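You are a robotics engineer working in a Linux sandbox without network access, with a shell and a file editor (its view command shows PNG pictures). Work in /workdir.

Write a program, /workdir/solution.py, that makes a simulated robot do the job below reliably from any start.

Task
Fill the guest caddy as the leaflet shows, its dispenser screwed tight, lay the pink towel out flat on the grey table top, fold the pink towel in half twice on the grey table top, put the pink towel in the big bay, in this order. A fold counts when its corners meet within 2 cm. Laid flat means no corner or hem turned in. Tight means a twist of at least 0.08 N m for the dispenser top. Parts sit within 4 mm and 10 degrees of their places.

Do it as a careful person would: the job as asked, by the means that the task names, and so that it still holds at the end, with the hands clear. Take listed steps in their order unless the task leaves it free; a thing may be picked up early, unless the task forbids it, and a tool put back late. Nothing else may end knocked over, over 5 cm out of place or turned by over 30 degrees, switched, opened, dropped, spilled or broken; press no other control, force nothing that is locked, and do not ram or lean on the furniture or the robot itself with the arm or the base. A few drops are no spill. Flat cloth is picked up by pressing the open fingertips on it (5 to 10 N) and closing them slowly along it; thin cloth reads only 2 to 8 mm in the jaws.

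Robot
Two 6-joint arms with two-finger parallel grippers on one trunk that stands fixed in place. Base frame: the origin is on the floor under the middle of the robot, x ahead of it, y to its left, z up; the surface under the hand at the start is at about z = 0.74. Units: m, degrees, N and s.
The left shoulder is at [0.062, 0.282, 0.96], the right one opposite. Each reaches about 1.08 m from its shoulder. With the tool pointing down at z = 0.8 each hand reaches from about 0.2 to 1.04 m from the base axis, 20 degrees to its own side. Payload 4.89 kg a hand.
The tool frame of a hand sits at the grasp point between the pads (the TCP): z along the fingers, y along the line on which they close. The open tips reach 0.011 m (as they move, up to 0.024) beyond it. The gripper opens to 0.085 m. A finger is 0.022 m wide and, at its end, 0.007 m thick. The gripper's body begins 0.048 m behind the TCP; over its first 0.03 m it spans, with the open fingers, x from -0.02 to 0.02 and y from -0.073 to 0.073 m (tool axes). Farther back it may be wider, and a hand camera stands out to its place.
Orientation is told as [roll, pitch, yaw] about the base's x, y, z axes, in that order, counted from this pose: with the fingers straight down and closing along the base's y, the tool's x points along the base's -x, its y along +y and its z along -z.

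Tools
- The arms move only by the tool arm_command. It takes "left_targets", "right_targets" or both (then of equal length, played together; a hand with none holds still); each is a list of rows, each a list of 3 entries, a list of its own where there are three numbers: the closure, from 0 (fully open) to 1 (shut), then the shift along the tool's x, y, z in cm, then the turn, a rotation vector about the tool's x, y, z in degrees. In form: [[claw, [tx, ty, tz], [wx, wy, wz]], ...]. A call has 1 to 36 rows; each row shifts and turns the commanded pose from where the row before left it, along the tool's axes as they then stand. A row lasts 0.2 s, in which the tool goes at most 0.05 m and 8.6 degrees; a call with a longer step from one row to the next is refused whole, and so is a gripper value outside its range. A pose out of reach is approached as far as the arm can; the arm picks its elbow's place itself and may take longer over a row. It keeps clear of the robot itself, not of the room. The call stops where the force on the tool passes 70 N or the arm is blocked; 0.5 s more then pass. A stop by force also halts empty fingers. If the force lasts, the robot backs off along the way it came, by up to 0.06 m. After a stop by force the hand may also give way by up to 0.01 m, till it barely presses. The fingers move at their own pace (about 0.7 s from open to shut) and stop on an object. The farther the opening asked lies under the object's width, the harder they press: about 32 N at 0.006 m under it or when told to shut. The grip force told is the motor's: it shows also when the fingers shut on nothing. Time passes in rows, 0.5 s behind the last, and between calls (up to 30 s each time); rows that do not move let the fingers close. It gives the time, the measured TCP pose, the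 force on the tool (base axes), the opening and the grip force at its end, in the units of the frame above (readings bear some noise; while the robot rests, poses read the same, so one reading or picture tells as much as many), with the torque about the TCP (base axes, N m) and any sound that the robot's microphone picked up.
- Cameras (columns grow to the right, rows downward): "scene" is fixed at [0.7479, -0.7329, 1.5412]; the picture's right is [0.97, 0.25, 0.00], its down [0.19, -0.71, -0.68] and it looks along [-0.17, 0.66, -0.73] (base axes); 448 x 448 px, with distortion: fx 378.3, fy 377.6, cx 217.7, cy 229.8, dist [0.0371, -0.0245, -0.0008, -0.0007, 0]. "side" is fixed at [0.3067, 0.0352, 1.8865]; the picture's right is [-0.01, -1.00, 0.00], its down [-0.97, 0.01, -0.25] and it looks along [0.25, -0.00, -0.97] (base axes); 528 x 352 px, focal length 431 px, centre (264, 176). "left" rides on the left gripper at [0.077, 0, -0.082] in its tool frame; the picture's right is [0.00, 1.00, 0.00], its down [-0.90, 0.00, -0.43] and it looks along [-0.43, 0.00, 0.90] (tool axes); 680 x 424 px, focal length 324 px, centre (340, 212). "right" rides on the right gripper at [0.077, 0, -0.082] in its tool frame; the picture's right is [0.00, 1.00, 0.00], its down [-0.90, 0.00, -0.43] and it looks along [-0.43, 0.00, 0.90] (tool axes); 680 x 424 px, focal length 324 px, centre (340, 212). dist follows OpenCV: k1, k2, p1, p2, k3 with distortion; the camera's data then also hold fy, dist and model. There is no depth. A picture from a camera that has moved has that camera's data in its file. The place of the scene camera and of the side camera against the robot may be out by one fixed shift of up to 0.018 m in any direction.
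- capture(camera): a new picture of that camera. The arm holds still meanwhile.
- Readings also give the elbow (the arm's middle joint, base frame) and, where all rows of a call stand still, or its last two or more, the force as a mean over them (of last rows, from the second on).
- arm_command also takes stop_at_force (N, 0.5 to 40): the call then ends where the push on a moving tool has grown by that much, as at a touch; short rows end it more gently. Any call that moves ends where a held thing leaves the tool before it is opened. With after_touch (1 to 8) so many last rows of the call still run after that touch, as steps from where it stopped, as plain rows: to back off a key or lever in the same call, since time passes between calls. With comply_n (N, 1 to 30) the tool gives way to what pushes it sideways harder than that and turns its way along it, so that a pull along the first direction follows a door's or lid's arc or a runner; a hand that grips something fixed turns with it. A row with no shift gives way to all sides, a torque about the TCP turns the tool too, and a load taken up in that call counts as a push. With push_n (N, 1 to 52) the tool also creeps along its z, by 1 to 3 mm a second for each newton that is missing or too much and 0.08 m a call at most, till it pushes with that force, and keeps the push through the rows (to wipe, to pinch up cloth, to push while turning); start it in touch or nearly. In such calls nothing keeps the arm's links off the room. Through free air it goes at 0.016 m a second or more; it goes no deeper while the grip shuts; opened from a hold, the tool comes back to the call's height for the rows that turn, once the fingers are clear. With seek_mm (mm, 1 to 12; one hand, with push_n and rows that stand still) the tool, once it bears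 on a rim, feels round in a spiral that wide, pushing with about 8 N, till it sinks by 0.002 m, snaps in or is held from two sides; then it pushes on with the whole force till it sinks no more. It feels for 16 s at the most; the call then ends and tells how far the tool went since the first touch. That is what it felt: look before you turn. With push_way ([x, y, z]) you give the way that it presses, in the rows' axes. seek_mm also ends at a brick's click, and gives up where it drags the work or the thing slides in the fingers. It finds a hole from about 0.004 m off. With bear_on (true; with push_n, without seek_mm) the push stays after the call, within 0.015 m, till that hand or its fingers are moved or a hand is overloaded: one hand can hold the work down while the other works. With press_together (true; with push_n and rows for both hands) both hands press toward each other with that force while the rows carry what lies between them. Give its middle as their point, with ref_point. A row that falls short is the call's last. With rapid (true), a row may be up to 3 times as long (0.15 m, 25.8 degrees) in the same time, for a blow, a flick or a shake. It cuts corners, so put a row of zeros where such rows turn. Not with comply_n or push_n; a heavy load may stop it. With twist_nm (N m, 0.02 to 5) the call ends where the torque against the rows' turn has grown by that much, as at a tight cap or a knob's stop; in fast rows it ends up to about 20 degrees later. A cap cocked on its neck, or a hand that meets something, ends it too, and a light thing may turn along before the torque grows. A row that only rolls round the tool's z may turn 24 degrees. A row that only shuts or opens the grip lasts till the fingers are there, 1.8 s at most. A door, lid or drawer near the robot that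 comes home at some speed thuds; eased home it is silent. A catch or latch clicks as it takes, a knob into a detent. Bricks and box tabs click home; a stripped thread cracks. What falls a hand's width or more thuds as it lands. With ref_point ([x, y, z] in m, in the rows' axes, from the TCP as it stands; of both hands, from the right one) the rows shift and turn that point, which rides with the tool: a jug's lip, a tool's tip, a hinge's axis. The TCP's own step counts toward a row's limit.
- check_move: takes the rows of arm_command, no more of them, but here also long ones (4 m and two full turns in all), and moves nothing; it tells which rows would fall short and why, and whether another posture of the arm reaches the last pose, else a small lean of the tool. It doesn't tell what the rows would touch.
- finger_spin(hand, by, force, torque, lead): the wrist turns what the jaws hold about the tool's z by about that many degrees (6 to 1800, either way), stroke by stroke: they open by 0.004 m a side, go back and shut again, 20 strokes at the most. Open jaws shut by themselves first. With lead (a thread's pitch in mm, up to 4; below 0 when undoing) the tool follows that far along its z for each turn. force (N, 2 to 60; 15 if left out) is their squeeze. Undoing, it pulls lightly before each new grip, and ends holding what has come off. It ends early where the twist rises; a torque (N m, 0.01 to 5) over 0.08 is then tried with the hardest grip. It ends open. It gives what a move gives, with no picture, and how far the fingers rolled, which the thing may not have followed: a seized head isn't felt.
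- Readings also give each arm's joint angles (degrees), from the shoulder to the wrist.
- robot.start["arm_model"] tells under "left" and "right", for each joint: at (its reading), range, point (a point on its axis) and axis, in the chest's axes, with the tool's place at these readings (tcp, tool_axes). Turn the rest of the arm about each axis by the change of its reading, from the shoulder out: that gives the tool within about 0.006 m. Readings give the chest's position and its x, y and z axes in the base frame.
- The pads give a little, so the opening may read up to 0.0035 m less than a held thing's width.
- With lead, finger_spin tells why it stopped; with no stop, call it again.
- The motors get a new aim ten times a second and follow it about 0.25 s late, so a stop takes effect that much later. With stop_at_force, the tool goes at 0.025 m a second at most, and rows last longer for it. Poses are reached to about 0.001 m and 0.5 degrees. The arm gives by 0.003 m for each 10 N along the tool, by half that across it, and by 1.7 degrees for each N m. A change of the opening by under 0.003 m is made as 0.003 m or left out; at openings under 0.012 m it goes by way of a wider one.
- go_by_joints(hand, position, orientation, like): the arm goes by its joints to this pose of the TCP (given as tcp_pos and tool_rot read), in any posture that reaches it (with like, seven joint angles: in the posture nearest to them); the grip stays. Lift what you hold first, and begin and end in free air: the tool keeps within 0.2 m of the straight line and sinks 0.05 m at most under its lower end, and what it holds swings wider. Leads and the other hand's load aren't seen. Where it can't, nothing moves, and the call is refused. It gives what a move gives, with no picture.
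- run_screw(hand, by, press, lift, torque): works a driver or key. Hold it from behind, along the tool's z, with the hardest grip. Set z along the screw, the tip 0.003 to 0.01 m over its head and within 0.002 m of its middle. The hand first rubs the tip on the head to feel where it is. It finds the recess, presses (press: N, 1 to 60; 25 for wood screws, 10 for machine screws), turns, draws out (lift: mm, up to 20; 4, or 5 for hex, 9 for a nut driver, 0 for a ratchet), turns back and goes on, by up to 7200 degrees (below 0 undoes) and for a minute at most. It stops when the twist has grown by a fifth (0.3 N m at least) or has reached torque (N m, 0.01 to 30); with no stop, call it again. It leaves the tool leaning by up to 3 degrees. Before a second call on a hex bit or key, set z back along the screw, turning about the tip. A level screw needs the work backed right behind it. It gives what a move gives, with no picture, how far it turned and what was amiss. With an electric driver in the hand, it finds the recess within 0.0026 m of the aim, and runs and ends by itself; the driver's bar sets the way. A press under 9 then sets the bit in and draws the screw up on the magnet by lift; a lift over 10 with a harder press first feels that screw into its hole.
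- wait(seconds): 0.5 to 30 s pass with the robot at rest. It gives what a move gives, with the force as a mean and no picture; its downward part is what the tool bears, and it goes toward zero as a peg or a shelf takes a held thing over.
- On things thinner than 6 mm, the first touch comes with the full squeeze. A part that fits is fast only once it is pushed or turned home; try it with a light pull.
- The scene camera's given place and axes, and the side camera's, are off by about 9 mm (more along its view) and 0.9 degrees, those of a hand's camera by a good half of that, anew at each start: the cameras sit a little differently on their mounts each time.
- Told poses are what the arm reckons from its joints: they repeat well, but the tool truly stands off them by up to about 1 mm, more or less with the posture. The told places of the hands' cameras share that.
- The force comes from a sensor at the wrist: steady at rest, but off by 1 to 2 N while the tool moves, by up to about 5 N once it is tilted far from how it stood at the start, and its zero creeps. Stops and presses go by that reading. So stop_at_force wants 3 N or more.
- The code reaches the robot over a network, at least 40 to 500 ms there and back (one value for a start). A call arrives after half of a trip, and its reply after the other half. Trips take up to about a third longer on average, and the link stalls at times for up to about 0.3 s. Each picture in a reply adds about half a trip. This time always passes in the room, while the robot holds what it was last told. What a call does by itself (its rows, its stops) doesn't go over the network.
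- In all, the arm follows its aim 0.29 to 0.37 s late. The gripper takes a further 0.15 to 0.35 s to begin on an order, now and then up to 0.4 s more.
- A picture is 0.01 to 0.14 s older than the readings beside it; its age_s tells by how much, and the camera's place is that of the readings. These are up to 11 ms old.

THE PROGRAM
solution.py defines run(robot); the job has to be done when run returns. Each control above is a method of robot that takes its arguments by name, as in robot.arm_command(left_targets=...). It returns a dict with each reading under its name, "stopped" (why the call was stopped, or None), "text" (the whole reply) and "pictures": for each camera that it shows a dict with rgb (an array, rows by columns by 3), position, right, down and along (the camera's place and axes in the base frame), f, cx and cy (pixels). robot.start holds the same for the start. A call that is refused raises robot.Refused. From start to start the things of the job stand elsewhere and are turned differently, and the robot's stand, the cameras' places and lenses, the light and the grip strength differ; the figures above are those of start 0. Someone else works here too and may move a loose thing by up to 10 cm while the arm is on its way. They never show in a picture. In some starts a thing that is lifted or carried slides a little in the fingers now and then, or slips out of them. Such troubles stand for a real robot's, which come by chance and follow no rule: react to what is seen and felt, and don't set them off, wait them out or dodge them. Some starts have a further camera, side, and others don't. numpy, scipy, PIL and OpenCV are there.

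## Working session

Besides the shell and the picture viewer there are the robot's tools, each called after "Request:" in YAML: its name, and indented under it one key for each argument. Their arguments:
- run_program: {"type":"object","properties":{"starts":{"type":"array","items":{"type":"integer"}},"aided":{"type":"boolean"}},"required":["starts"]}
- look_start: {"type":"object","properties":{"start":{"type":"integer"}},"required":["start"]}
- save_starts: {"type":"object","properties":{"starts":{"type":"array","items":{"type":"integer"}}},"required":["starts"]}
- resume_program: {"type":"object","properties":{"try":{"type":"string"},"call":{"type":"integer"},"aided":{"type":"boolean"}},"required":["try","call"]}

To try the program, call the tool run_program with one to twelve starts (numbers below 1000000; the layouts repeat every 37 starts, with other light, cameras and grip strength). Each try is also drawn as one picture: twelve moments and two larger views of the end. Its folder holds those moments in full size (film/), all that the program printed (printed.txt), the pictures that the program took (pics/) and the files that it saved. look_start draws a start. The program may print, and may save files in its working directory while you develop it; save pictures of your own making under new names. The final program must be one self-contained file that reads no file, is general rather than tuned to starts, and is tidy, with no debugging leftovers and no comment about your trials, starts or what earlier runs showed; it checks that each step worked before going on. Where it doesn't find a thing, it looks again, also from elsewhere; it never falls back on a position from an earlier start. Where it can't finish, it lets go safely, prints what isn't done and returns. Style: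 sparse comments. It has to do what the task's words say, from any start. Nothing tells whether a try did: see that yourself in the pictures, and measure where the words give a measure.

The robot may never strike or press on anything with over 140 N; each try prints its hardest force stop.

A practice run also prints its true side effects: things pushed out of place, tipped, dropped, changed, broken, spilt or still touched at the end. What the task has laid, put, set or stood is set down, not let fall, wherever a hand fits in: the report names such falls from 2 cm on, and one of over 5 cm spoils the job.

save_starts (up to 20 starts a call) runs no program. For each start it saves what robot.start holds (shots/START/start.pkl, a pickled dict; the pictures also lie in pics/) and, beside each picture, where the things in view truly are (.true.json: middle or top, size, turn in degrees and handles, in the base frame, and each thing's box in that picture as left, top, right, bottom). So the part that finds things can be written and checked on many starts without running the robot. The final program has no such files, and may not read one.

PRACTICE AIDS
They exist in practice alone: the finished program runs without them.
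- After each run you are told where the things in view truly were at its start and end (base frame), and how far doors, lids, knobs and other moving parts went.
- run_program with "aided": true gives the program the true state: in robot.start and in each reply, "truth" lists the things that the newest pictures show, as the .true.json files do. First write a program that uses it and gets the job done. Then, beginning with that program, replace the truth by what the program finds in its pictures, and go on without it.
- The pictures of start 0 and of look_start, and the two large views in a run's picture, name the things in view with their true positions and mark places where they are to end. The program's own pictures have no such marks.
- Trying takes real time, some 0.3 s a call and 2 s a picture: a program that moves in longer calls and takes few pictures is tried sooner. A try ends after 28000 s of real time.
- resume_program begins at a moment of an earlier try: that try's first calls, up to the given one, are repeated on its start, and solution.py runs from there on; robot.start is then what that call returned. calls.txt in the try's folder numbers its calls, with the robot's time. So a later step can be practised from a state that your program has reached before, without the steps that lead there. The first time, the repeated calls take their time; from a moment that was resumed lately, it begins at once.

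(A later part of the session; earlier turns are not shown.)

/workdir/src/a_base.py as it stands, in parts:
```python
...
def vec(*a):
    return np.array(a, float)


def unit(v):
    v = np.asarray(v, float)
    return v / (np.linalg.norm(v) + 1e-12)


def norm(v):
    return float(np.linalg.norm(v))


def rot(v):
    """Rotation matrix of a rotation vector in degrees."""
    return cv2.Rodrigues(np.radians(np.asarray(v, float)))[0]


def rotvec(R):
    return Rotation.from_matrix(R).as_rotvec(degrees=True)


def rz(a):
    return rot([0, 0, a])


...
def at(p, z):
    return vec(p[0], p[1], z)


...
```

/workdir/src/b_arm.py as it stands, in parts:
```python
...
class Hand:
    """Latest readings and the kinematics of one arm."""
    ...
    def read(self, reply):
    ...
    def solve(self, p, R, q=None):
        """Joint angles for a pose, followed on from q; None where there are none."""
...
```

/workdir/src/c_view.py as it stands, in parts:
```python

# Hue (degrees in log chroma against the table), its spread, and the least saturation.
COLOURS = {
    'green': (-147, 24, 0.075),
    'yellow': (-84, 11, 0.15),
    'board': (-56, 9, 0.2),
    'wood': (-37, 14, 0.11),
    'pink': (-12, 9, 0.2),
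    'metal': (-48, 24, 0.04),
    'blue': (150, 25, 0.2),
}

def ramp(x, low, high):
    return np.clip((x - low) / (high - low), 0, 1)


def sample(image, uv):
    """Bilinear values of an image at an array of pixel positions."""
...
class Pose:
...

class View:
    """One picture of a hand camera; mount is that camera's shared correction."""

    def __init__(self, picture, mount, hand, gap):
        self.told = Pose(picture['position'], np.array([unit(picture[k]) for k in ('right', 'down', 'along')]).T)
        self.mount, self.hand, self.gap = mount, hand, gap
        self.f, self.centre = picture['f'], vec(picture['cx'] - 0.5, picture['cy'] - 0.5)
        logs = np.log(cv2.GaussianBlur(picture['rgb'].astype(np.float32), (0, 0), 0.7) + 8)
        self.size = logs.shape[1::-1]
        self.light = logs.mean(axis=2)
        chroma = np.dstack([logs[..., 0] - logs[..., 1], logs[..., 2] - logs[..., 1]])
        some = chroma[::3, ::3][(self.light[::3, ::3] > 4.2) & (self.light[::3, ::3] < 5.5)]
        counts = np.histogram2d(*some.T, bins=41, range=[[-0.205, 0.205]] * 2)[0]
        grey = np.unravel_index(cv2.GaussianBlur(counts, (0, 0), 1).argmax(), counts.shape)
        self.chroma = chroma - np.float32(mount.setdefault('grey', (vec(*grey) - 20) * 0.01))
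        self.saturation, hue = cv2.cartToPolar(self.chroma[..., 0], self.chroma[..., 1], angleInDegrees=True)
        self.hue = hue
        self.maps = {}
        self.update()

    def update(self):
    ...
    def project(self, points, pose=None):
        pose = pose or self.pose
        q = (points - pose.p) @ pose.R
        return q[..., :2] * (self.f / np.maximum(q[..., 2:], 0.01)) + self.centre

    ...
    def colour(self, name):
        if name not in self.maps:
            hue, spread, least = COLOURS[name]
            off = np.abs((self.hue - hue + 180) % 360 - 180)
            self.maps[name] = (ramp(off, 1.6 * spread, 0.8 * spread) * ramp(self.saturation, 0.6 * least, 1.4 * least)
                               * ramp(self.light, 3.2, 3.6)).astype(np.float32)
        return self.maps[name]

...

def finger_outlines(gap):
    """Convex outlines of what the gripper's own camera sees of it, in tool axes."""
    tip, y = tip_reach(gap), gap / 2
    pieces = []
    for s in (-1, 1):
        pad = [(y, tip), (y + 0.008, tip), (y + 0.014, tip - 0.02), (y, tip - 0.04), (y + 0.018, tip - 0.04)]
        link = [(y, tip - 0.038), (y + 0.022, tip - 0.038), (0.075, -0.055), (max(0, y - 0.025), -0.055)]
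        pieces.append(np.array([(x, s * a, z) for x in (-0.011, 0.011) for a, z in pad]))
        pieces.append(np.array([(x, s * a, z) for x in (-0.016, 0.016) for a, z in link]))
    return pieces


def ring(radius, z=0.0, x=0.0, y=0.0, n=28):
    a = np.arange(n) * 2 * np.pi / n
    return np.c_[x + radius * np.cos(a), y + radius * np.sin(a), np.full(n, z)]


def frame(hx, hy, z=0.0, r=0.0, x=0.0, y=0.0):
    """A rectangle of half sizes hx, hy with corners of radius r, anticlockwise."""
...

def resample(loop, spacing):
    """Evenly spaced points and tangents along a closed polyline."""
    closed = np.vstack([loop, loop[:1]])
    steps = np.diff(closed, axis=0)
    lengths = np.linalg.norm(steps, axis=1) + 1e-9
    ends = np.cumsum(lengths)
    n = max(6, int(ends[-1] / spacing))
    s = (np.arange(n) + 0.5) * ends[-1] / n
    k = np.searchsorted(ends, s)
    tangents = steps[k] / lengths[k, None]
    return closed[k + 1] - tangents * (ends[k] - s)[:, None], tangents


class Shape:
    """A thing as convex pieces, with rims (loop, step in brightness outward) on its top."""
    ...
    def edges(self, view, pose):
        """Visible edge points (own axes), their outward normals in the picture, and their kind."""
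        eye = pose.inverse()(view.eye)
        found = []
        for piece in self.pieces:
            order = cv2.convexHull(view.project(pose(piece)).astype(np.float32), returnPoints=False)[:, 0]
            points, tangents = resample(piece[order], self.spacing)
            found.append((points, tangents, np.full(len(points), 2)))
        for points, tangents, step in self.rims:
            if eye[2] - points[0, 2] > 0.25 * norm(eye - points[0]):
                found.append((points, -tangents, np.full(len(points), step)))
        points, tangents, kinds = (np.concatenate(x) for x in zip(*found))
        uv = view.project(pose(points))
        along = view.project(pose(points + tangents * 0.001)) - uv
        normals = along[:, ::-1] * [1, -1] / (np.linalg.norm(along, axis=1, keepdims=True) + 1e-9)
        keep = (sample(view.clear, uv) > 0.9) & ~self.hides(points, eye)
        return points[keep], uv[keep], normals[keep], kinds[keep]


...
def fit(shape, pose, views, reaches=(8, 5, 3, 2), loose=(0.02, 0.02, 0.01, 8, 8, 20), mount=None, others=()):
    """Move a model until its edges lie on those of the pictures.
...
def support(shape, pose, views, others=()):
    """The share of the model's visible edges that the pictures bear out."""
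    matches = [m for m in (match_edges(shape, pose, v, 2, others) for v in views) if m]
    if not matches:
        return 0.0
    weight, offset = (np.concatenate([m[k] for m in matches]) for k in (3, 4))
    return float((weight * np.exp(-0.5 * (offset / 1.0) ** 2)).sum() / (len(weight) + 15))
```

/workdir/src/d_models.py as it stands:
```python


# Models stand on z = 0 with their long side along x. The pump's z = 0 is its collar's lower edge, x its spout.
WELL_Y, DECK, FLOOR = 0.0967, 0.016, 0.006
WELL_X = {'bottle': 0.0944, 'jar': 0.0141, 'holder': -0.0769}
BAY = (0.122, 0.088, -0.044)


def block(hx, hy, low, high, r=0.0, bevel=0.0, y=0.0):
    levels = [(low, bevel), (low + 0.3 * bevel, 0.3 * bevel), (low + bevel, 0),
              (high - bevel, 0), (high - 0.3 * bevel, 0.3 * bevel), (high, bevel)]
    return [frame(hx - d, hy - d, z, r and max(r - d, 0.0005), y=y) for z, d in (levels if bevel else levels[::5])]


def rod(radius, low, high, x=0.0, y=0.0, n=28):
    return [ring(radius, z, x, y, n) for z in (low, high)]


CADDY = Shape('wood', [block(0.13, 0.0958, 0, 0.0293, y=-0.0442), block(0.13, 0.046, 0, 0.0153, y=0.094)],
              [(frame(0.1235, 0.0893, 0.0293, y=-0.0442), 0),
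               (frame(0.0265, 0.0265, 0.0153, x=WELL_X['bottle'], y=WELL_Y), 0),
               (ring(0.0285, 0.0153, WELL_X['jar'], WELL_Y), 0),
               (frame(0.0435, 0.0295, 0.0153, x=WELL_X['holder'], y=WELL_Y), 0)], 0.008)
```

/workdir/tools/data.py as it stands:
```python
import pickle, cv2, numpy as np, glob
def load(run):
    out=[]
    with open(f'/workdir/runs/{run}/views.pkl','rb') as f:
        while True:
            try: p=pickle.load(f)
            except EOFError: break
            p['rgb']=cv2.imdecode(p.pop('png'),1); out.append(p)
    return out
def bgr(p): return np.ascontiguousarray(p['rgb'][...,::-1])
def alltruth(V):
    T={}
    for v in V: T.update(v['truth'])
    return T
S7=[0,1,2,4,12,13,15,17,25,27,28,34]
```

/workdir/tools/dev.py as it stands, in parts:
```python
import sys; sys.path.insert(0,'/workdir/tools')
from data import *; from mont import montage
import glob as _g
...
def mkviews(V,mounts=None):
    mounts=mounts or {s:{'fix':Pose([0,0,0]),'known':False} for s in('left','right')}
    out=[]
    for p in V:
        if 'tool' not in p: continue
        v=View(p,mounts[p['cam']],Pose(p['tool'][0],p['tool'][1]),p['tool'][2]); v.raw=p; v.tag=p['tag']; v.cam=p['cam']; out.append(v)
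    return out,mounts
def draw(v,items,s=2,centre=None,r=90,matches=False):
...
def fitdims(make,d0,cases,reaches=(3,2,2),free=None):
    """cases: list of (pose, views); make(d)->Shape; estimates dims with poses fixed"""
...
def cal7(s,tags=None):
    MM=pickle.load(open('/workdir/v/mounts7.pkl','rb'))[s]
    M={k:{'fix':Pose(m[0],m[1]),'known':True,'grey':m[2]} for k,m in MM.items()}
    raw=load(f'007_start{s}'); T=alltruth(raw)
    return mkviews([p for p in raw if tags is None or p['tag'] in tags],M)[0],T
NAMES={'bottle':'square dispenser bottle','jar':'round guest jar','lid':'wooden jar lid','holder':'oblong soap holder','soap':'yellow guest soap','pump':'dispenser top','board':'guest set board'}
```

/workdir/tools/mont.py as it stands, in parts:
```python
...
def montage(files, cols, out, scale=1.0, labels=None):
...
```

View /workdir/v/a.png

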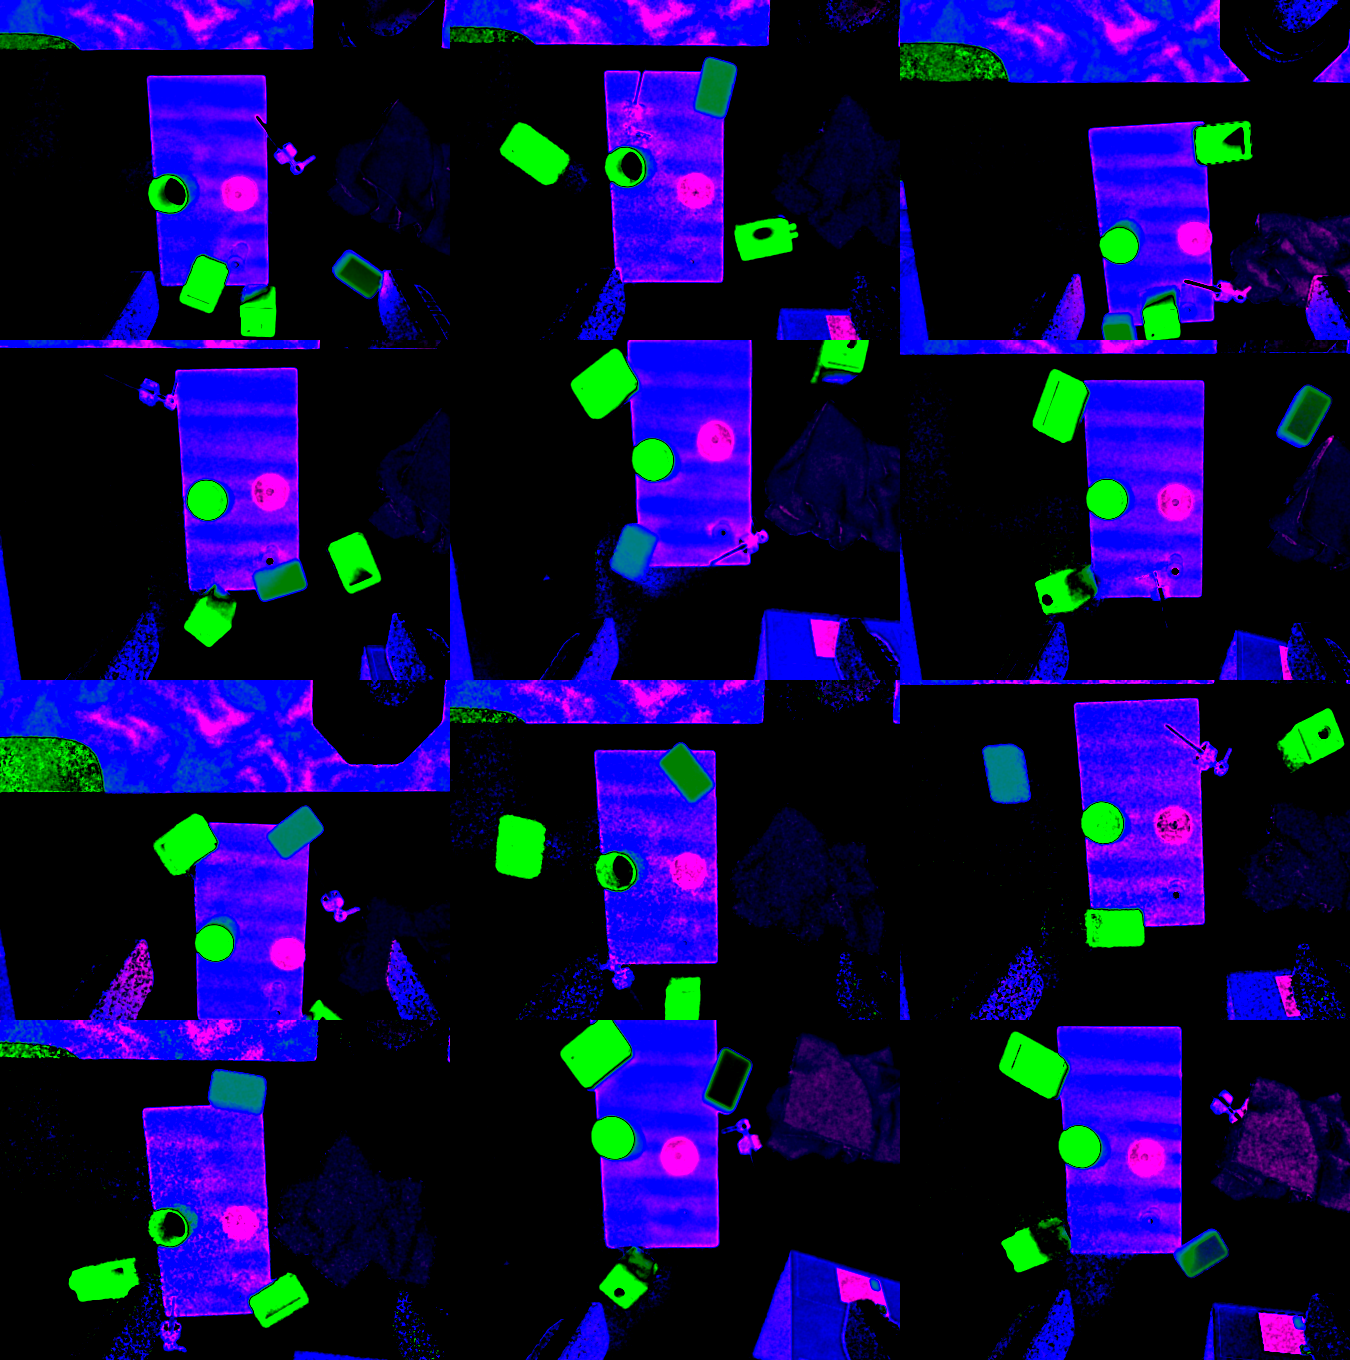

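```bash
cd /workdir; cat > tools/t_p.py <<'E'
exec(open('/workdir/tools/dev.py').read())
np.set_printoptions(suppress=True,precision=2,linewidth=170)
for s in S7[:7]:
    raw=load(f'007_start{s}')
    for cam in('left','right'):
        P=[p for p in raw if p['cam']==cam]
        A=np.vstack([np.c_[p['tool'][1],np.eye(3)] for p in P]); b=np.concatenate([np.array(p['position'])-p['tool'][0]-p['tool'][1]@vec(0.077,0,-0.082) for p in P])*1000
        x=np.linalg.solve(A.T@A+0.02*np.eye(6),A.T@b); r=(b-A@x).reshape(-1,3)
        st=pickle.load(open(f'shots/{s}/start.pkl','rb')); h=Hand(cam,st); o=(np.array(st['pictures'][cam]['position'])-h.p-h.R@vec(0.077,0,-0.082))*1000
        Rs=[p['tool'][1].T@np.array([unit(p[k]) for k in('right','down','along')]).T for p in P]
        dr=np.array([rotvec(R@Rs[0].T) for R in Rs])
        print(s,cam,len(P),x,'res',r.std(0),np.abs(r).max(),'start',o,'rot',dr.std(0), Rs[0][:,2].round(4))
E
python tools/t_p.py
```

```text
0 left 6 [ 0.19 -0.06  0.05  1.5   0.83 -0.39] res [0.17 0.16 0.23] 0.44607846182882244 start [ 1.4   0.83 -0.6 ] rot [0.04 0.08 0.05] [-0.43 -0.    0.9 ]
0 right 20 [-0.26  0.11  0.53 -0.78 -0.44 -0.64] res [0.13 0.24 0.32] 0.6629262935238736 start [-0.4 -0.7 -1.4] rot [0.06 0.06 0.05] [-0.43 -0.    0.9 ]
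1 left 6 [-0.17  0.16  0.43  0.8   0.43 -0.07] res [0.06 0.06 0.23] 0.31562851476595155 start [ 1.2  0.6 -0.3] rot [0.05 0.05 0.03] [-0.43 -0.    0.9 ]
1 right 20 [-0.16 -0.02  0.21 -0.47 -0.27 -0.84] res [0.23 0.27 0.18] 0.6723725716142848 start [-0.1  -0.13 -1.4 ] rot [0.09 0.08 0.03] [-0.43 -0.    0.9 ]
2 left 6 [-0.1   0.05  0.72 -0.82 -0.72  0.18] res [0.3  0.18 0.22] 0.582138896076859 start [-0.6 -0.5 -0.4] rot [0.05 0.05 0.03] [-0.43 -0.    0.9 ]
2 right 20 [-0.1   0.06  0.81  0.49  0.19 -0.15] res [0.25 0.23 0.28] 0.5319560642876142 start [ 0.7   0.37 -0.8 ] rot [0.05 0.07 0.04] [-0.43 -0.    0.9 ]
4 left 6 [-0.49  0.11  0.57 -0.48  1.3   0.28] res [0.1  0.16 0.17] 0.29709112323042275 start [-0.   1.4 -0.3] rot [0.09 0.05 0.03] [-0.43 -0.    0.9 ]
4 right 20 [-0.06  0.06  0.53  0.05 -0.78 -0.5 ] res [0.19 0.28 0.22] 0.6322780015993905 start [ 0.2  -1.06 -1.1 ] rot [0.1  0.09 0.04] [-0.43 -0.    0.9 ]
12 left 6 [-0.18  0.03  0.18 -1.45 -0.05 -0.14] res [0.06 0.1  0.16] 0.29994577574032133 start [-1.2  0.2 -0.4] rot [0.04 0.07 0.04] [-0.43 -0.    0.9 ]
12 right 20 [-0.07 -0.01  0.28  0.59 -0.04 -0.69] res [0.26 0.24 0.2 ] 0.6423270820032215 start [ 0.6 -0.1 -1. ] rot [0.09 0.06 0.03] [-0.43 -0.    0.9 ]
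13 left 6 [ 0.03  0.08  0.13 -1.05  0.17 -0.31] res [0.14 0.1  0.18] 0.3048096455437867 start [-0.9  0.2 -0.5] rot [0.09 0.07 0.03] [-0.43 -0.    0.9 ]
13 right 20 [-0.11 -0.06  0.55  0.54 -0.11 -0.37] res [0.27 0.22 0.24] 0.5692002250666235 start [ 0.64 -0.3  -0.77] rot [0.08 0.07 0.05] [-0.43 -0.    0.9 ]
15 left 6 [-0.08  0.06  0.04 -0.92 -0.48 -0.49] res [0.2  0.16 0.16] 0.3528479475822517 start [-1.   -0.23 -0.5 ] rot [0.05 0.06 0.06] [-0.43 -0.    0.9 ]
15 right 20 [-0.1  -0.07 -0.64  0.24  0.36 -1.56] res [0.28 0.32 0.35] 0.9791804364018426 start [ 0.7   0.32 -0.8 ] rot [0.08 0.08 0.12] [-0.43 -0.    0.9 ]
```

```bash
cd /workdir; python - <<'E'
import re
s=open('src/c_view.py').read()
s=s.replace("""        self.told = Pose(picture['position'], np.array([unit(picture[k]) for k in ('right', 'down', 'along')]).T)
""","""        self.told = hand @ CAMERA
""")
s=s.replace('''class View:''','''CAMERA = Pose([0.077, 0, -0.082], rot([0, -25.4, 0]) @ rz(90))


class View:''')
s=s.replace("'yellow': (-84, 11, 0.15)","'yellow': (-84, 11, 0.09)")
open('src/c_view.py','w').write(s)
E
cat > tools/t_p.py <<'E'
exec(open('/workdir/tools/dev.py').read())
np.set_printoptions(suppress=True,precision=3,linewidth=170)
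print(CAMERA.R.T)
for s in S7:
  out=[]
  for mode in(0,1):
    V,M=mkviews([p for p in load(f'007_start{s}') if p['cam']=='left']); T=alltruth([v.raw for v in V])
    if mode:
        for v in V: v.told=Pose(v.raw['position'], np.array([unit(v.raw[k]) for k in ('right', 'down', 'along')]).T); v.update()
    po=Pose(at(T['guest caddy']['centre'],0.74))
    vs=[v for v in V if v.tag in('cal','over') and v.cam=='left']
    po2=fit(CADDY,po,vs,(20,12,6,4,3,2,2),(0.01,0.01,1e-5,1e-3,1e-3,3),M['left'])
    out+=[((po2.p-po.p)*1000).round(1)[:2],round(po2.yaw,2),round(support(CADDY,po2,vs),3),rotvec(M['left']['fix'].R).round(1) if not mode else '','|']
  print(s,*out)
E
python tools/t_p.py
```

```text
[[ 0.     1.     0.   ]
 [-0.903  0.    -0.429]
 [-0.429  0.     0.903]]
0 [-0.   1.1] -0.07 0.809 [ 0.5 -0.   0.3] | [1.5 1.6] 0.11 0.824  |
1 [-0.1  0.1] 0.01 0.85 [-0.1 -0.   0.2] | [0.1 0.4] 0.03 0.852  |
2 [-0.   0.1] -0.04 0.776 [-0.2  0.2  0.1] | [-1.3 -1. ] -0.28 0.772  |
4 [-0.2  0.5] 0.19 0.752 [ 0.4 -0.6 -0.1] | [-0.4  1.8] -0.15 0.795  |
12 [ 0.1 -0.1] 0.04 0.817 [ 0.  -0.   0.4] | [-1.7  0.2] -0.12 0.846  |
13 [0.2 0. ] 0.04 0.844 [-0.3 -0.2 -0.2] | [-1.7  0.2] -0.06 0.855  |
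15 [-0.3  0. ] -0.4 0.843 [0.  0.3 0.4] | [-0.8 -0.1] -0.07 0.846  |
17 [0.5 0.6] 0.07 0.821 [ 0.2 -0.4  0.2] | [0.5 1.7] -0.04 0.847  |
25 [-0.3  0.7] 0.01 0.76 [-0.4  0.4  0.1] | [0.5 2. ] 0.03 0.771  |
27 [0.4 0.5] -0.02 0.833 [-0.  -0.3 -0.4] | [-0.4  0.7] -0.05 0.84  |
28 [0.3 0.3] 0.06 0.785 [ 0.2 -0.3  0.3] | [1. 1.] 0.05 0.809  |
34 [-1.   0.8] 0.09 0.775 [-0.2 -0.1  0.6] | [-2.3  0.5] 0.06 0.786  |
```

```bash
cd /workdir; python - <<'E'
s=open('src/c_view.py').read()
s=s.replace("""# Hue (degrees in log chroma against the table), its spread, and the least saturation.
""","""# Hue (degrees in log chroma against the table), its spread, the least and the most saturation.
""")
a=s.index("COLOURS = {"); b=s.index("}",a)+1
s=s[:a]+"""COLOURS = {
    'green': (-147, 24, 0.075, 9),
    'yellow': (-84, 11, 0.09, 9),
    'board': (-56, 9, 0.2, 9),
    'wood': (-35, 11, 0.11, 9),
    'pink': (-12, 9, 0.2, 9),
    'metal': (-45, 24, 0.04, 0.3),
    'blue': (150, 25, 0.2, 9),
}"""+s[b:]
s=s.replace("hue, spread, least = COLOURS[name]","hue, spread, least, most = COLOURS[name]")
s=s.replace("* ramp(self.light, 3.2, 3.6)).astype","* ramp(self.saturation, 1.2 * most, 0.8 * most) * ramp(self.light, 3.2, 3.6)).astype")
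s=s.replace('''

def finger_outlines''','''
    def ridges(self):
        """For eight directions, how near each pixel is to an edge that faces that way."""
        if 'ridges' not in self.maps:
            image = np.dstack([self.light, 1.5 * cv2.GaussianBlur(self.chroma, (0, 0), 0.8)])
            gx, gy = (cv2.Sobel(image, -1, *d, scale=0.25) for d in ((1, 0), (0, 1)))
            xx, yy, xy = ((a * b).sum(axis=2) for a, b in ((gx, gx), (gy, gy), (gx, gy)))
            power = xx + yy + 1e-9
            strength = power / (power + 0.1 ** 2) * self.clear
            maps = []
            for a in np.arange(8) * np.pi / 4:
                facing = (((xx - yy) * math.cos(a) + 2 * xy * math.sin(a)) / power).clip(0) ** 2
                maps.append(cv2.blur(cv2.dilate(strength * facing, np.ones((3, 3), np.uint8)), (3, 3)))
            self.maps['ridges'] = np.array(maps)
        return self.maps['ridges']

    def sees(self, points):
        return sample(self.clear, self.project(points)) > 0.9


def finger_outlines''')
# silhouettes: spacing by length across the view
s=s.replace('''def resample(loop, spacing):
    """Evenly spaced points and tangents along a closed polyline."""''','''def resample(loop, spacing, along=(0, 0, 0)):
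    """Points and tangents on a closed polyline, evenly spaced as seen along a direction."""''')
s=s.replace('''    lengths = np.linalg.norm(steps, axis=1) + 1e-9
    ends''','''    lengths = np.linalg.norm(steps - np.outer(steps @ along, along), axis=1) + 1e-9
    ends''')
s=s.replace("resample(piece[order], self.spacing)","resample(piece[order], self.spacing, unit(eye - piece[0]))")
open('src/c_view.py','w').write(s)
E
cat >> src/d_models.py <<'E'
BOARD = Shape('board', [block(0.16, 0.085, 0, 0.0085)], spacing=0.006)
POST = Shape('board', [rod(0.011, 0.0085, 0.085)], [(ring(0.011, 0.085), -1), (ring(0.0055, 0.085), 1)], 0.002, 0.6)
SPOUT = [p @ rot([0, 90, 0]).T + [0, 0, 0.034] for p in rod(0.0033, 0.005, 0.032, n=10)]
SHAPES = {
    'bottle': Shape('green', [block(0.025, 0.025, 0, 0.0797, 0.005, 0.005), rod(0.0119, 0.078, 0.091)],
                    [(ring(0.0119, 0.091), -1), (ring(0.0085, 0.091), 1)], trust=0.7),
    'pump': Shape('metal', [rod(0.016, 0, 0.017, n=20), rod(0.0045, 0.016, 0.028, n=10), rod(0.0095, 0.027, 0.041, n=16),
                            SPOUT, rod(0.00275, -0.064, 0.001, n=10)]),
    'jar': Shape('green', [rod(0.027, 0, 0.06)], [(ring(0.027, 0.06), -1), (ring(0.0234, 0.06), 1)], trust=0.7),
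    'lid': Shape('wood', [rod(0.0269, 0.0074, 0.0134), rod(0.0073, 0.0124, 0.029, n=16), rod(0.022, 0, 0.008)],
                 [(ring(0.025, 0.0134), 0), (ring(0.0058, 0.029), 0)]),
    'holder': Shape('green', [block(0.0418, 0.0278, 0, 0.022, 0.0074)], [(frame(0.0388, 0.0248, 0.022, 0.0045), 1)]),
    'soap': Shape('yellow', [block(0.0353, 0.0214, 0, 0.03, 0.006, 0.005)]),
}
# The ways a part may lie: its turn from upright, and the yaw after which it looks the same.
RESTS = {
    'bottle': [((0, 0, 0), 90), ((0, 90, 0), 360)],
    'pump': [((103, 0, 0), 360), ((-103, 0, 0), 360)],
    'jar': [((0, 0, 0), 1), ((0, 90, 0), 360)],
    'lid': [((0, 0, 0), 1)],
    'holder': [((0, 0, 0), 180)],
    'soap': [((0, 0, 0), 180), ((90, 0, 0), 180)],
}
E
cat > src/d_search.py <<'E'

TABLE = 0.74
MIDDLE = {'bottle': 0.045, 'pump': 0.012, 'jar': 0.03, 'lid': 0.012, 'holder': 0.011, 'soap': 0.015}


def lattice(low, high, step):
    xs, ys = (np.arange(a, b + 1e-9, step) for a, b in zip(low, high))
    return np.dstack(np.meshgrid(xs, ys, indexing='ij'))


def colour_map(views, colour, cells, z):
    """The mean share of a colour that the views show at these places on the level z."""
    points = np.dstack([cells, np.full(cells.shape[:2], z)])
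    total, weight = 0, 0.3
    for v in views:
        uv = v.project(points)
        w = sample(v.clear, uv) * ((v.eye[2] - z) / np.linalg.norm(points - v.eye, axis=2)) ** 4
        total, weight = total + w * sample(v.colour(colour), uv), weight + w
    return np.float32(total / weight)


def peaks(heat, cells, apart, least, most):
    heat, found = heat.copy(), []
    while len(found) < most and heat.max() > least:
        found.append(cells[np.unravel_index(heat.argmax(), heat.shape)])
        heat[np.linalg.norm(cells - found[-1], axis=2) < apart] = 0
    return found


def best_views(views, p, n):
    """The views that show the place p and its surroundings best."""
    around = p + np.vstack([ring(0.04, n=8), ring(0.015, 0.03, n=4)])
    rated = [(v.sees(around).mean() ** 2 * unit(v.eye - p)[2] / norm(v.eye - p), k) for k, v in enumerate(views)]
    return [views[k] for rate, k in sorted(rated, reverse=True)[:n] if rate > 0.3]


def slide(shape, pose, views, shifts):
    """How well the model's edges and colour fit the pictures at each of these shifts."""
    total, count = np.zeros(len(shifts)), 30
    middle = pose(shape.points.mean(axis=0))
    for v in views:
        _, uv, normals, kinds = shape.edges(v, pose)
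        moves = v.project(middle + shifts) - v.project(middle)
        width, height = v.size
        base = np.rint(moves) @ [1, width]

        def look(image, places, layer=0):
            index = (np.rint(places) @ [1, width] + layer * width * height)[None] + base[:, None]
            return image.take(index.astype(int), mode='clip').sum(axis=1)

        facing = np.rint(np.arctan2(normals[:, 1], normals[:, 0]) * 8 / np.pi) % 8
        uv_out, out = uv[kinds == 2], 3 * normals[kinds == 2]
        colour = v.colour(shape.colour)
        total += look(v.ridges(), uv, facing) + 0.5 * (look(colour, uv_out - out) - look(colour, uv_out + out))
        count += len(uv)
    return total / count


def guesses(name, spot, views, span=0.027):
    """Likely poses of a part near a spot, with their scores."""
    shape, found = SHAPES[name], []
    shifts = lattice((-span, -span), (span, span), 0.003).reshape(-1, 2) @ np.eye(2, 3)
    for turn, period in RESTS[name]:
        best = (0, None)
        for yaw in range(0, period, 10):
            R = rz(yaw) @ rot(turn)
            z = TABLE + 0.004 - (shape.points @ R[2]).min()
            pose = Pose(at(spot - R[:2, 2] * MIDDLE[name], z), R)
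            scores = slide(shape, pose, views, shifts)
            if scores.max() > best[0]:
                best = (scores.max(), Pose(pose.p + shifts[scores.argmax()], R))
        if best[1]:
            found.append(best)
    return found
E
sed -i 's/from mont import montage/from mont import montage; import time/' tools/dev.py
cat > tools/t_parts.py <<'E'
exec(open('/workdir/tools/dev.py').read())
def calib(s):
    V,M=mkviews(load(f'007_start{s}')); T=alltruth([v.raw for v in V])
    po=Pose(at(T['guest caddy']['centre'],0.74))
    vs=[v for v in V if v.tag in('cal','over') and v.cam=='left']
    po2=fit(CADDY,po,vs,(20,12,6,4,3,2,2),(0.01,0.01,1e-5,1e-3,1e-3,3),M['left']); M['left']['known']=True
    vr=[v for v in V if v.tag in('cal','over') and v.cam=='right']
    po3=fit(CADDY,po2,vr,(20,12,6,4,3,2,2),(0.0007,0.0007,1e-5,1e-3,1e-3,0.2),M['right']); M['right']['known']=True
    for v in V: v.update()
    info=(s,((po2.p-po.p)*1000).round(2),round(po2.yaw,2),round(support(CADDY,po2,vs),2),round(support(CADDY,po3,vr),2))
    return V,M,T,info
if __name__=='__main__':
    MM={}
    for s in S7:
        V,M,T,info=calib(s); print(*info); MM[s]={k:(m['fix'].p,m['fix'].R,m['grey']) for k,m in M.items()}
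    pickle.dump(MM,open('/workdir/v/mounts7.pkl','wb'))
E
python tools/t_parts.py
cat > tools/t_find.py <<'E'
exec(open('/workdir/tools/dev.py').read())
np.set_printoptions(suppress=True,precision=1,linewidth=170)
ims=[]
for s in S7:
    V,T=cal7(s,['over','sur']); V=[v for v in V if v.cam=='right']; tx,ty,_=T['grey table top']['top']
    cells=lattice((tx-0.39,ty-0.62),(tx+0.08,ty+0.05),0.004); t0=time.time()
    for n in SHAPES:
        sh=SHAPES[n]; heat=cv2.GaussianBlur(colour_map(V,sh.colour,cells,0.76 if sh.colour!='green' else 0.775),(0,0),2.5 if n=='pump' else 4)
        seeds=peaks(heat,cells,0.05,0.12,4 if n!='pump' else 6); G=[]
        for p in seeds:
            vs=best_views(V,at(p,0.76),3)
            G+=[(sc,po,vs) for sc,po in guesses(n,p,vs)]
        G.sort(key=lambda g:-g[0]); out=[]
        for k,(sc,po,vs) in enumerate(G[:3]):
            p2=fit(sh,po,vs,(6,4,3,2),(0.01,0.01,0.006,8,8,10))
            c=p2((sh.points.min(0)+sh.points.max(0))/2); e=(c-T[NAMES[n]]['centre'])*1000
            out.append('%.2f/%.2f %s'%(sc,support(sh,p2,vs),e if norm(e)<40 else 'X'))
            if k==0 and n=='pump': ims.append(draw(vs[0],[(sh,p2)],3,c,55))
        print(s,n,len(seeds),T[NAMES[n]]['tilt'],'%.0f'%math.degrees(math.acos(min(1,G[0][1].R[2,2]))),' | '.join(out))
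    print('time',time.time()-t0)
montage(ims,4,'v/a.png')
E
python tools/t_find.py
```

```text
0 [-0.03  1.1  -0.  ] -0.07 0.81 0.77
1 [-0.09  0.08 -0.  ] 0.02 0.85 0.71
2 [-0.04  0.13 -0.  ] -0.05 0.78 0.77
4 [-0.22  0.45 -0.  ] 0.19 0.76 0.72
12 [ 0.04 -0.14 -0.  ] 0.06 0.82 0.7
13 [ 0.23  0.01 -0.  ] 0.07 0.85 0.76
15 [-0.25  0.03 -0.  ] -0.4 0.85 0.74
17 [ 0.52  0.56 -0.  ] 0.06 0.83 0.73
25 [-0.34  0.72 -0.  ] -0.01 0.77 0.78
27 [0.35 0.51 0.  ] -0.02 0.84 0.72
28 [ 0.28  0.31 -0.  ] 0.06 0.79 0.69
34 [-1.04  0.8  -0.  ] 0.08 0.78 0.76
0 bottle 4 0 0 0.89/0.51 [-1.4  0.1  4.1] | 0.73/0.33 X | 0.70/0.31 X
0 pump 6 103 103 0.81/0.56 [ 0.1 -0.   1.4] | 0.74/0.54 [  7.2 -14.8   1.7] | 0.45/0.28 X
0 jar 4 0 90 0.87/0.41 X | 0.82/0.67 [ 0.1 -0.   0.8] | 0.79/0.36 X
0 lid 1 0 0 0.86/0.72 [ 0.3  0.1 -0.1]
0 holder 4 0 0 0.93/0.70 [ 0.9  0.3 -0.2] | 0.63/0.64 [ 1.8 -2.2 -2.3] | 0.57/0.31 X
0 soap 3 0 0 1.08/0.83 [-0.2 -0.4  6.4] | 0.67/0.37 [-1.1 -2.4 10.5] | 0.60/0.57 [3.  5.1 3.8]
time 3.1193463802337646
1 bottle 4 90 90 0.82/0.45 [-1.3 -1.2  1.9] | 0.77/0.37 [  0.8 -10.7   1.9] | 0.65/0.33 X
1 pump 6 103 103 0.42/0.31 X | 0.41/0.26 X | 0.41/0.24 X
1 jar 4 0 0 0.82/0.66 [-0.8  0.7  1.2] | 0.73/0.28 X | 0.68/0.32 X
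1 lid 4 0 0 0.75/0.65 [-0.4  0.1  2.1] | 0.41/0.30 X | 0.31/0.31 X
1 holder 4 0 0 0.92/0.71 [-0.8  0.4  2.1] | 0.61/0.32 X | 0.58/0.31 X
1 soap 4 0 0 0.96/0.78 [-1.2  0.8  1.3] | 0.71/0.49 [0.5 5.3 0.2] | 0.46/0.43 [ 9.2 -1.7  0.7]
time 2.90733003616333
2 bottle 4 0 90 0.78/0.34 X | 0.63/0.48 [-1.2  0.   1.2] | 0.62/0.34 X
2 pump 6 99 103 0.68/0.57 [-3.7 -3.3 -2.2] | 0.63/0.52 [11.2 -9.2 -3. ] | 0.47/0.28 X
2 jar 4 0 90 0.84/0.36 X | 0.80/0.68 [-0.3 -0.2  1.5] | 0.56/0.31 X
2 lid 3 0 0 0.80/0.62 [-0.2  0.   0.3] | 0.35/0.34 X | 0.23/0.22 X
2 holder 4 8 0 0.89/0.69 [-0.4 -0.3 -2.5] | 0.54/0.63 [-0.2  0.3  1.9] | 0.42/0.26 X
2 soap 4 12 0 0.97/0.72 [-1.5 -1.6  4.5] | 0.72/0.41 [ 1.2 -5.1  3.1] | 0.47/0.41 [15.3  0.3  4.7]
time 3.229969024658203
4 bottle 4 10 90 0.77/0.38 X | 0.74/0.49 [0.1 0.9 1.6] | 0.71/0.38 X
4 pump 6 103 103 0.80/0.56 [ 0.6 -0.4  0.4] | 0.67/0.47 [14.8 -8.2  0.4] | 0.45/0.32 X
4 jar 4 0 90 0.86/0.37 X | 0.79/0.71 [0.1 0.6 1.4] | 0.70/0.35 X
4 lid 3 0 0 0.83/0.72 [0.2 0.1 1.4] | 0.43/0.33 X | 0.35/0.30 X
4 holder 4 0 0 0.94/0.78 [-0.8  0.6  0.7] | 0.90/0.78 [-0.8  0.6  0.7] | 0.37/0.24 X
4 soap 4 0 0 0.90/0.79 [0.  0.7 1.5] | 0.78/0.58 [ 3.8  2.4 -3.1] | 0.55/0.47 [ 3.2 -9.4  1.2]
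time 2.8398232460021973
12 bottle 4 0 90 0.59/0.27 X | 0.57/0.37 [ 1.7 -1.1  3.7] | 0.42/0.22 [-29.1  14.6 -16.2]
12 pump 6 122 103 0.45/0.22 X | 0.40/0.20 X | 0.40/0.29 X
12 jar 4 0 0 0.79/0.59 [0.2 0.4 1.5] | 0.73/0.33 X | 0.52/0.20 X
12 lid 4 0 0 0.76/0.63 [ 1.1 -0.4  2. ] | 0.37/0.24 X | 0.33/0.26 X
12 holder 4 6 0 0.86/0.64 [ 0.9 -0.2  1. ] | 0.42/0.21 X | 0.36/0.27 [-18.    3.1   4.7]
12 soap 4 14 0 0.97/0.73 [0.7 0.4 1.4] | 0.61/0.30 [-1.1 -1.4  4.1] | 0.47/0.31 [13.1 -6.6 -1.7]
time 2.69572114944458
13 bottle 4 13 0 0.74/0.41 [ 0.  -3.5 -0.4] | 0.67/0.28 X | 0.51/0.19 [  3.4 -22.8 -21.9]
13 pump 6 103 103 0.66/0.44 [ 1.5 -0.9 -3.6] | 0.62/0.42 [-2.  14.4 -2.1] | 0.42/0.27 X
13 jar 4 0 0 0.81/0.70 [-0.9  0.8  0.3] | 0.66/0.29 X | 0.53/0.22 X
13 lid 3 0 0 0.86/0.74 [-0.7  0.9 -0. ] | 0.32/0.20 X | 0.17/0.22 X
13 holder 4 7 0 0.94/0.70 [-0.5  0.7  1.2] | 0.43/0.32 [16.3 -7.3  0.3] | 0.40/0.25 X
13 soap 4 0 0 1.06/0.71 [-0.8 -0.2  2.3] | 0.74/0.50 [ 4.5 -3.  10.5] | 0.50/0.42 [-0.5 -7.6  6. ]
time 3.0375025272369385
15 bottle 4 90 90 0.90/0.45 [-0.2 -0.   1.1] | 0.65/0.28 X | 0.63/0.35 [-7.3 -8.8  0.8]
15 pump 6 103 103 0.82/0.60 [0.3 0.  0.3] | 0.74/0.43 [  6.  -17.8   1.2] | 0.44/0.23 X
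15 jar 4 0 90 0.82/0.34 X | 0.77/0.70 [-1.  -0.6  1.6] | 0.69/0.30 X
15 lid 4 0 0 0.84/0.73 [-0.1  0.1  0.5] | 0.34/0.24 X | 0.31/0.23 X
15 holder 4 9 0 0.85/0.68 [-0.3 -0.1  1.6] | 0.62/0.30 X | 0.34/0.20 X
15 soap 4 0 0 0.99/0.76 [-0.8  0.2  1.3] | 0.71/0.54 [-5.6 -3.8 -3.2] | 0.46/0.39 [  6.7 -10.1   2.9]
time 2.7079861164093018
17 bottle 4 90 90 0.85/0.38 [ 3.2 -2.1  1.4] | 0.64/0.34 X | 0.46/0.20 [-15.6  -0.6  23.7]
17 pump 6 84 103 0.61/0.53 [-0.7 -0.9  2.6] | 0.56/0.39 [-4.2 17.9  8.1] | 0.46/0.25 X
17 jar 4 0 90 0.81/0.37 X | 0.80/0.65 [ 0.1 -0.4  0.9] | 0.66/0.26 X
17 lid 1 0 0 0.76/0.64 [ 0.5 -0.2  0.6]
17 holder 4 0 0 0.89/0.63 [0.5 0.6 2.7] | 0.70/0.41 X | 0.43/0.29 X
17 soap 4 0 0 0.98/0.72 [ 0.3 -1.1  1.9] | 0.78/0.55 [-3.4  4.2 -2.5] | 0.44/0.30 [-21.   -1.1  -5.4]
time 3.3587565422058105
25 bottle 4 0 0 0.78/0.45 [ 0.1  0.5 -0.7] | 0.73/0.32 X | 0.64/0.25 [ -3.5   3.9 -15.4]
25 pump 6 113 103 0.46/0.26 X | 0.42/0.23 X | 0.41/0.35 X
25 jar 4 0 90 0.81/0.34 X | 0.77/0.67 [-0.4  0.1  1.4] | 0.74/0.34 X
25 lid 3 0 0 0.83/0.71 [ 0.6 -0.1  1. ] | 0.44/0.35 X | 0.33/0.34 X
25 holder 4 0 0 0.97/0.77 [-0.2  0.9  0.4] | 0.65/0.33 X | 0.50/0.38 [  1.1 -17.1  -3.2]
25 soap 4 0 0 1.07/0.76 [1.1 0.2 3.1] | 0.84/0.53 [2.4 6.9 9.4] | 0.49/0.45 [14.7  1.3  2.8]
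time 2.844104528427124
27 bottle 4 86 90 0.88/0.41 [1.1 1.1 1.5] | 0.60/0.27 X | 0.54/0.34 [-0.2 13.   0.8]
27 pump 6 103 103 0.83/0.58 [-2.4  0.6  4. ] | 0.83/0.56 [ -7.3 -14.8   5.3] | 0.49/0.29 X
27 jar 4 0 0 0.80/0.63 [0.5 0.4 1.4] | 0.63/0.28 X | 0.62/0.26 X
27 lid 2 0 0 0.77/0.67 [0.5 0.4 0.9] | 0.37/0.26 X
27 holder 4 8 0 0.89/0.73 [0.3 0.  0.5] | 0.52/0.28 X | 0.34/0.18 X
27 soap 4 14 0 1.00/0.75 [0.3 0.2 1.4] | 0.81/0.51 [-3.2  1.4  3.2] | 0.43/0.36 X
time 3.017939805984497
28 bottle 4 7 0 0.70/0.46 [-0.2  0.3  1.1] | 0.63/0.27 X | 0.52/0.28 X
28 pump 6 103 103 0.77/0.51 [3.5 1.6 0.7] | 0.66/0.46 [-1.7 16.8 -0.3] | 0.37/0.21 X
28 jar 4 0 90 0.80/0.31 X | 0.79/0.63 [0.4 0.1 0.6] | 0.62/0.32 X
28 lid 3 0 0 0.78/0.66 [ 0.8 -0.1  0.1] | 0.35/0.30 X | 0.32/0.26 X
28 holder 4 0 0 0.83/0.69 [ 0.6 -0.7  0.2] | 0.55/0.42 [ 5.7 -8.1 -0.4] | 0.38/0.24 X
28 soap 4 11 0 1.05/0.72 [ 0.3  2.2 -1.2] | 0.67/0.42 [-1.4 -2.7  1.2] | 0.50/0.55 [-3.8  3.9 -2.3]
time 3.2614428997039795
34 bottle 4 12 0 0.75/0.37 [ 2.2 -5.   1.4] | 0.72/0.30 X | 0.64/0.30 X
34 pump 6 103 103 0.76/0.56 [-1.8 -1.8  1.9] | 0.69/0.53 [ 10.5 -11.8   2.3] | 0.44/0.29 X
34 jar 4 0 90 0.94/0.34 X | 0.77/0.67 [0.1 1.1 1. ] | 0.54/0.22 X
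34 lid 3 0 0 0.84/0.68 [0.3 0.8 0.3] | 0.39/0.31 X | 0.38/0.27 X
34 holder 4 7 0 0.95/0.69 [ 1.2 -0.8  1. ] | 0.59/0.47 [-2.1 -8.6 -1.1] | 0.43/0.28 X
34 soap 4 7 0 1.04/0.68 [-0.2  1.7 -0.7] | 0.66/0.52 [2.3 1.6 1.7] | 0.52/0.36 [  7.2 -10.    3.2]
time 3.233285903930664
```

View /workdir/v/a.png

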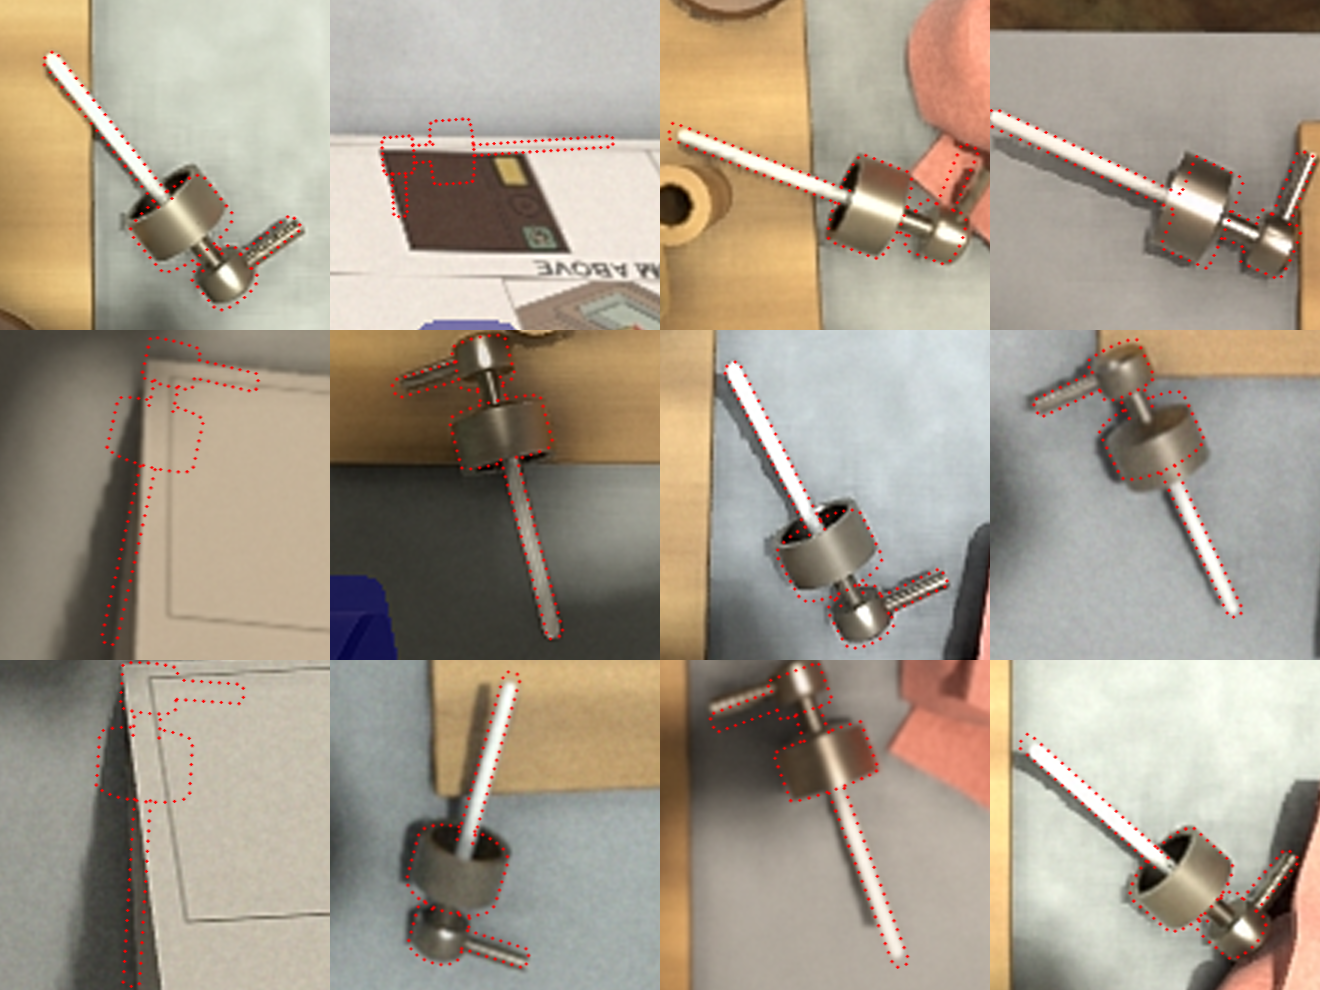

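```bash
cd /workdir; cat > tools/t_pump.py <<'E'
exec(open('/workdir/tools/dev.py').read())
np.set_printoptions(suppress=True,precision=1,linewidth=170)
def make(d):
    sp=[p @ rot([0, 90, 0]).T + [0, 0, d[7]] for p in rod(d[8], 0.005, d[9], n=10)]
    return Shape('metal',[rod(d[0],d[1],d[2],n=20),rod(d[3],d[2]-0.001,d[5]+0.001,n=10),rod(d[4],d[5],d[6],n=16),sp,rod(d[10],d[11],d[1]+0.001,n=10)],spacing=0.002)
d=[0.016,-0.003,0.014,0.004,0.009,0.026,0.039,0.034,0.003,0.032,0.0026,-0.064]
SHAPES['pump']=make(d); cases=[]
for s in S7:
    V,T=cal7(s,['sur','obl','dispenser top']); c=vec(*T['dispenser top']['centre'])
    vs=best_views(V,c,4); G=sorted(guesses('pump',c[:2],vs[:3],0.033),key=lambda g:-g[0])
    cases.append((fit(SHAPES['pump'],G[0][1],vs,(8,6,4,3,2),(0.01,0.01,0.006,10,10,10)),vs)); print(s,[round(g[0],2) for g in G])
for it in range(4):
    d=fitdims(make,d,cases,(3,2)); sh=make(d)
    cases=[(fit(sh,po,vs,(4,3,2),(0.01,0.01,0.006,10,10,10)),vs) for po,vs in cases]
    print(d*1000)
for s,(po,vs) in zip(S7,cases):
    t=vs[0].raw['truth']['dispenser top']; c=po((sh.points.min(0)+sh.points.max(0))/2)
    print(s,round(support(sh,po,vs),2),(c-t['centre'])*1000,t['tilt'],round(math.degrees(math.acos(po.R[2,2])),1),'spout elev',round(math.degrees(math.asin(po.R[2,0]))),'low',round((po(sh.points)[:,2].min()-0.74)*1000,1))
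montage([draw(vs[0],[(sh,po)],3,po(0,0,-0.01),75) for po,vs in cases[:9]],3,'v/a.png')
print(T['caddy leaflet'],T['blue t-shirt'] if 'blue t-shirt' in T else list(T))
E
python tools/t_pump.py
```

```text
0 [np.float64(0.87), np.float64(0.75)]
1 [np.float64(0.77), np.float64(0.66)]
2 [np.float64(0.77), np.float64(0.71)]
4 [np.float64(0.76), np.float64(0.65)]
12 [np.float64(0.65), np.float64(0.56)]
13 [np.float64(0.67), np.float64(0.65)]
15 [np.float64(0.85), np.float64(0.72)]
17 [np.float64(0.66), np.float64(0.53)]
25 [np.float64(0.77), np.float64(0.66)]
27 [np.float64(0.84), np.float64(0.75)]
28 [np.float64(0.75), np.float64(0.63)]
34 [np.float64(0.79), np.float64(0.78)]
[ 15.9  -3.2  13.7   4.1   9.3  27.4  39.2  34.1   3.1  32.1   2.8 -63.8]
[ 15.9  -3.3  13.5   4.1   9.5  27.9  39.3  34.2   3.1  32.2   2.9 -63.8]
[ 15.9  -3.4  13.4   4.1   9.5  28.2  39.3  34.3   3.2  32.2   2.9 -64. ]
[ 15.9  -3.4  13.3   4.1   9.6  28.2  39.4  34.3   3.2  32.2   2.9 -64.1]
0 0.75 [-0.8  0.2  1.5] 103 103.3 spout elev 12 low 0.5
1 0.58 [-1.   0.5  2.7] 103 102.2 spout elev -1 low 9.8
2 0.65 [-3.1 -0.7 -3.5] 99 100.3 spout elev -1 low 0.4
4 0.57 [-0.2 -1.4 -1.8] 103 99.1 spout elev 7 low -0.5
12 0.66 [0.  0.2 2. ] 122 121.8 spout elev -4 low 1.1
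13 0.56 [0.5 0.5 1.7] 103 105.0 spout elev 1 low 6.9
15 0.71 [-0.2 -0.1 -0.3] 103 102.2 spout elev 11 low -0.8
17 0.66 [ 0.4 -0.2 -0.3] 84 81.1 spout elev -8 low 0.6
25 0.71 [-0.6 -0.   0.4] 113 112.2 spout elev -14 low 0.9
27 0.68 [-0.9  1.1  1.2] 103 102.3 spout elev 11 low 0.7
28 0.53 [0.7 0.8 0.6] 103 101.8 spout elev 15 low -0.3
34 0.7 [-0.4 -0.   0.3] 103 102.5 spout elev -17 low -0.9
{'name': 'caddy leaflet', 'centre': [0.769, -0.098, 0.873], 'size': [0.42, 0.193, 0.265], 'yaw': -95.0, 'tilt': 0, 'foot_top_z': [0.74, 1.005]} {'name': 'blue t-shirt', 'centre': [0.583, -0.706, 0.772], 'corners': [[0.482, -0.655, 0.744], [0.63, -0.823, 0.748], [0.682, -0.74, 0.742], [0.512, -0.606, 0.744]], 'top_z': 0.851, 'own_corners': [[0.504, -0.71, 0.741], [0.576, -0.702, 0.741], [0.632, -0.804, 0.741], [0.528, -0.629, 0.741]], 'lies_open': 0.21, 'neck': [0.667, -0.729, 0.745]}
```

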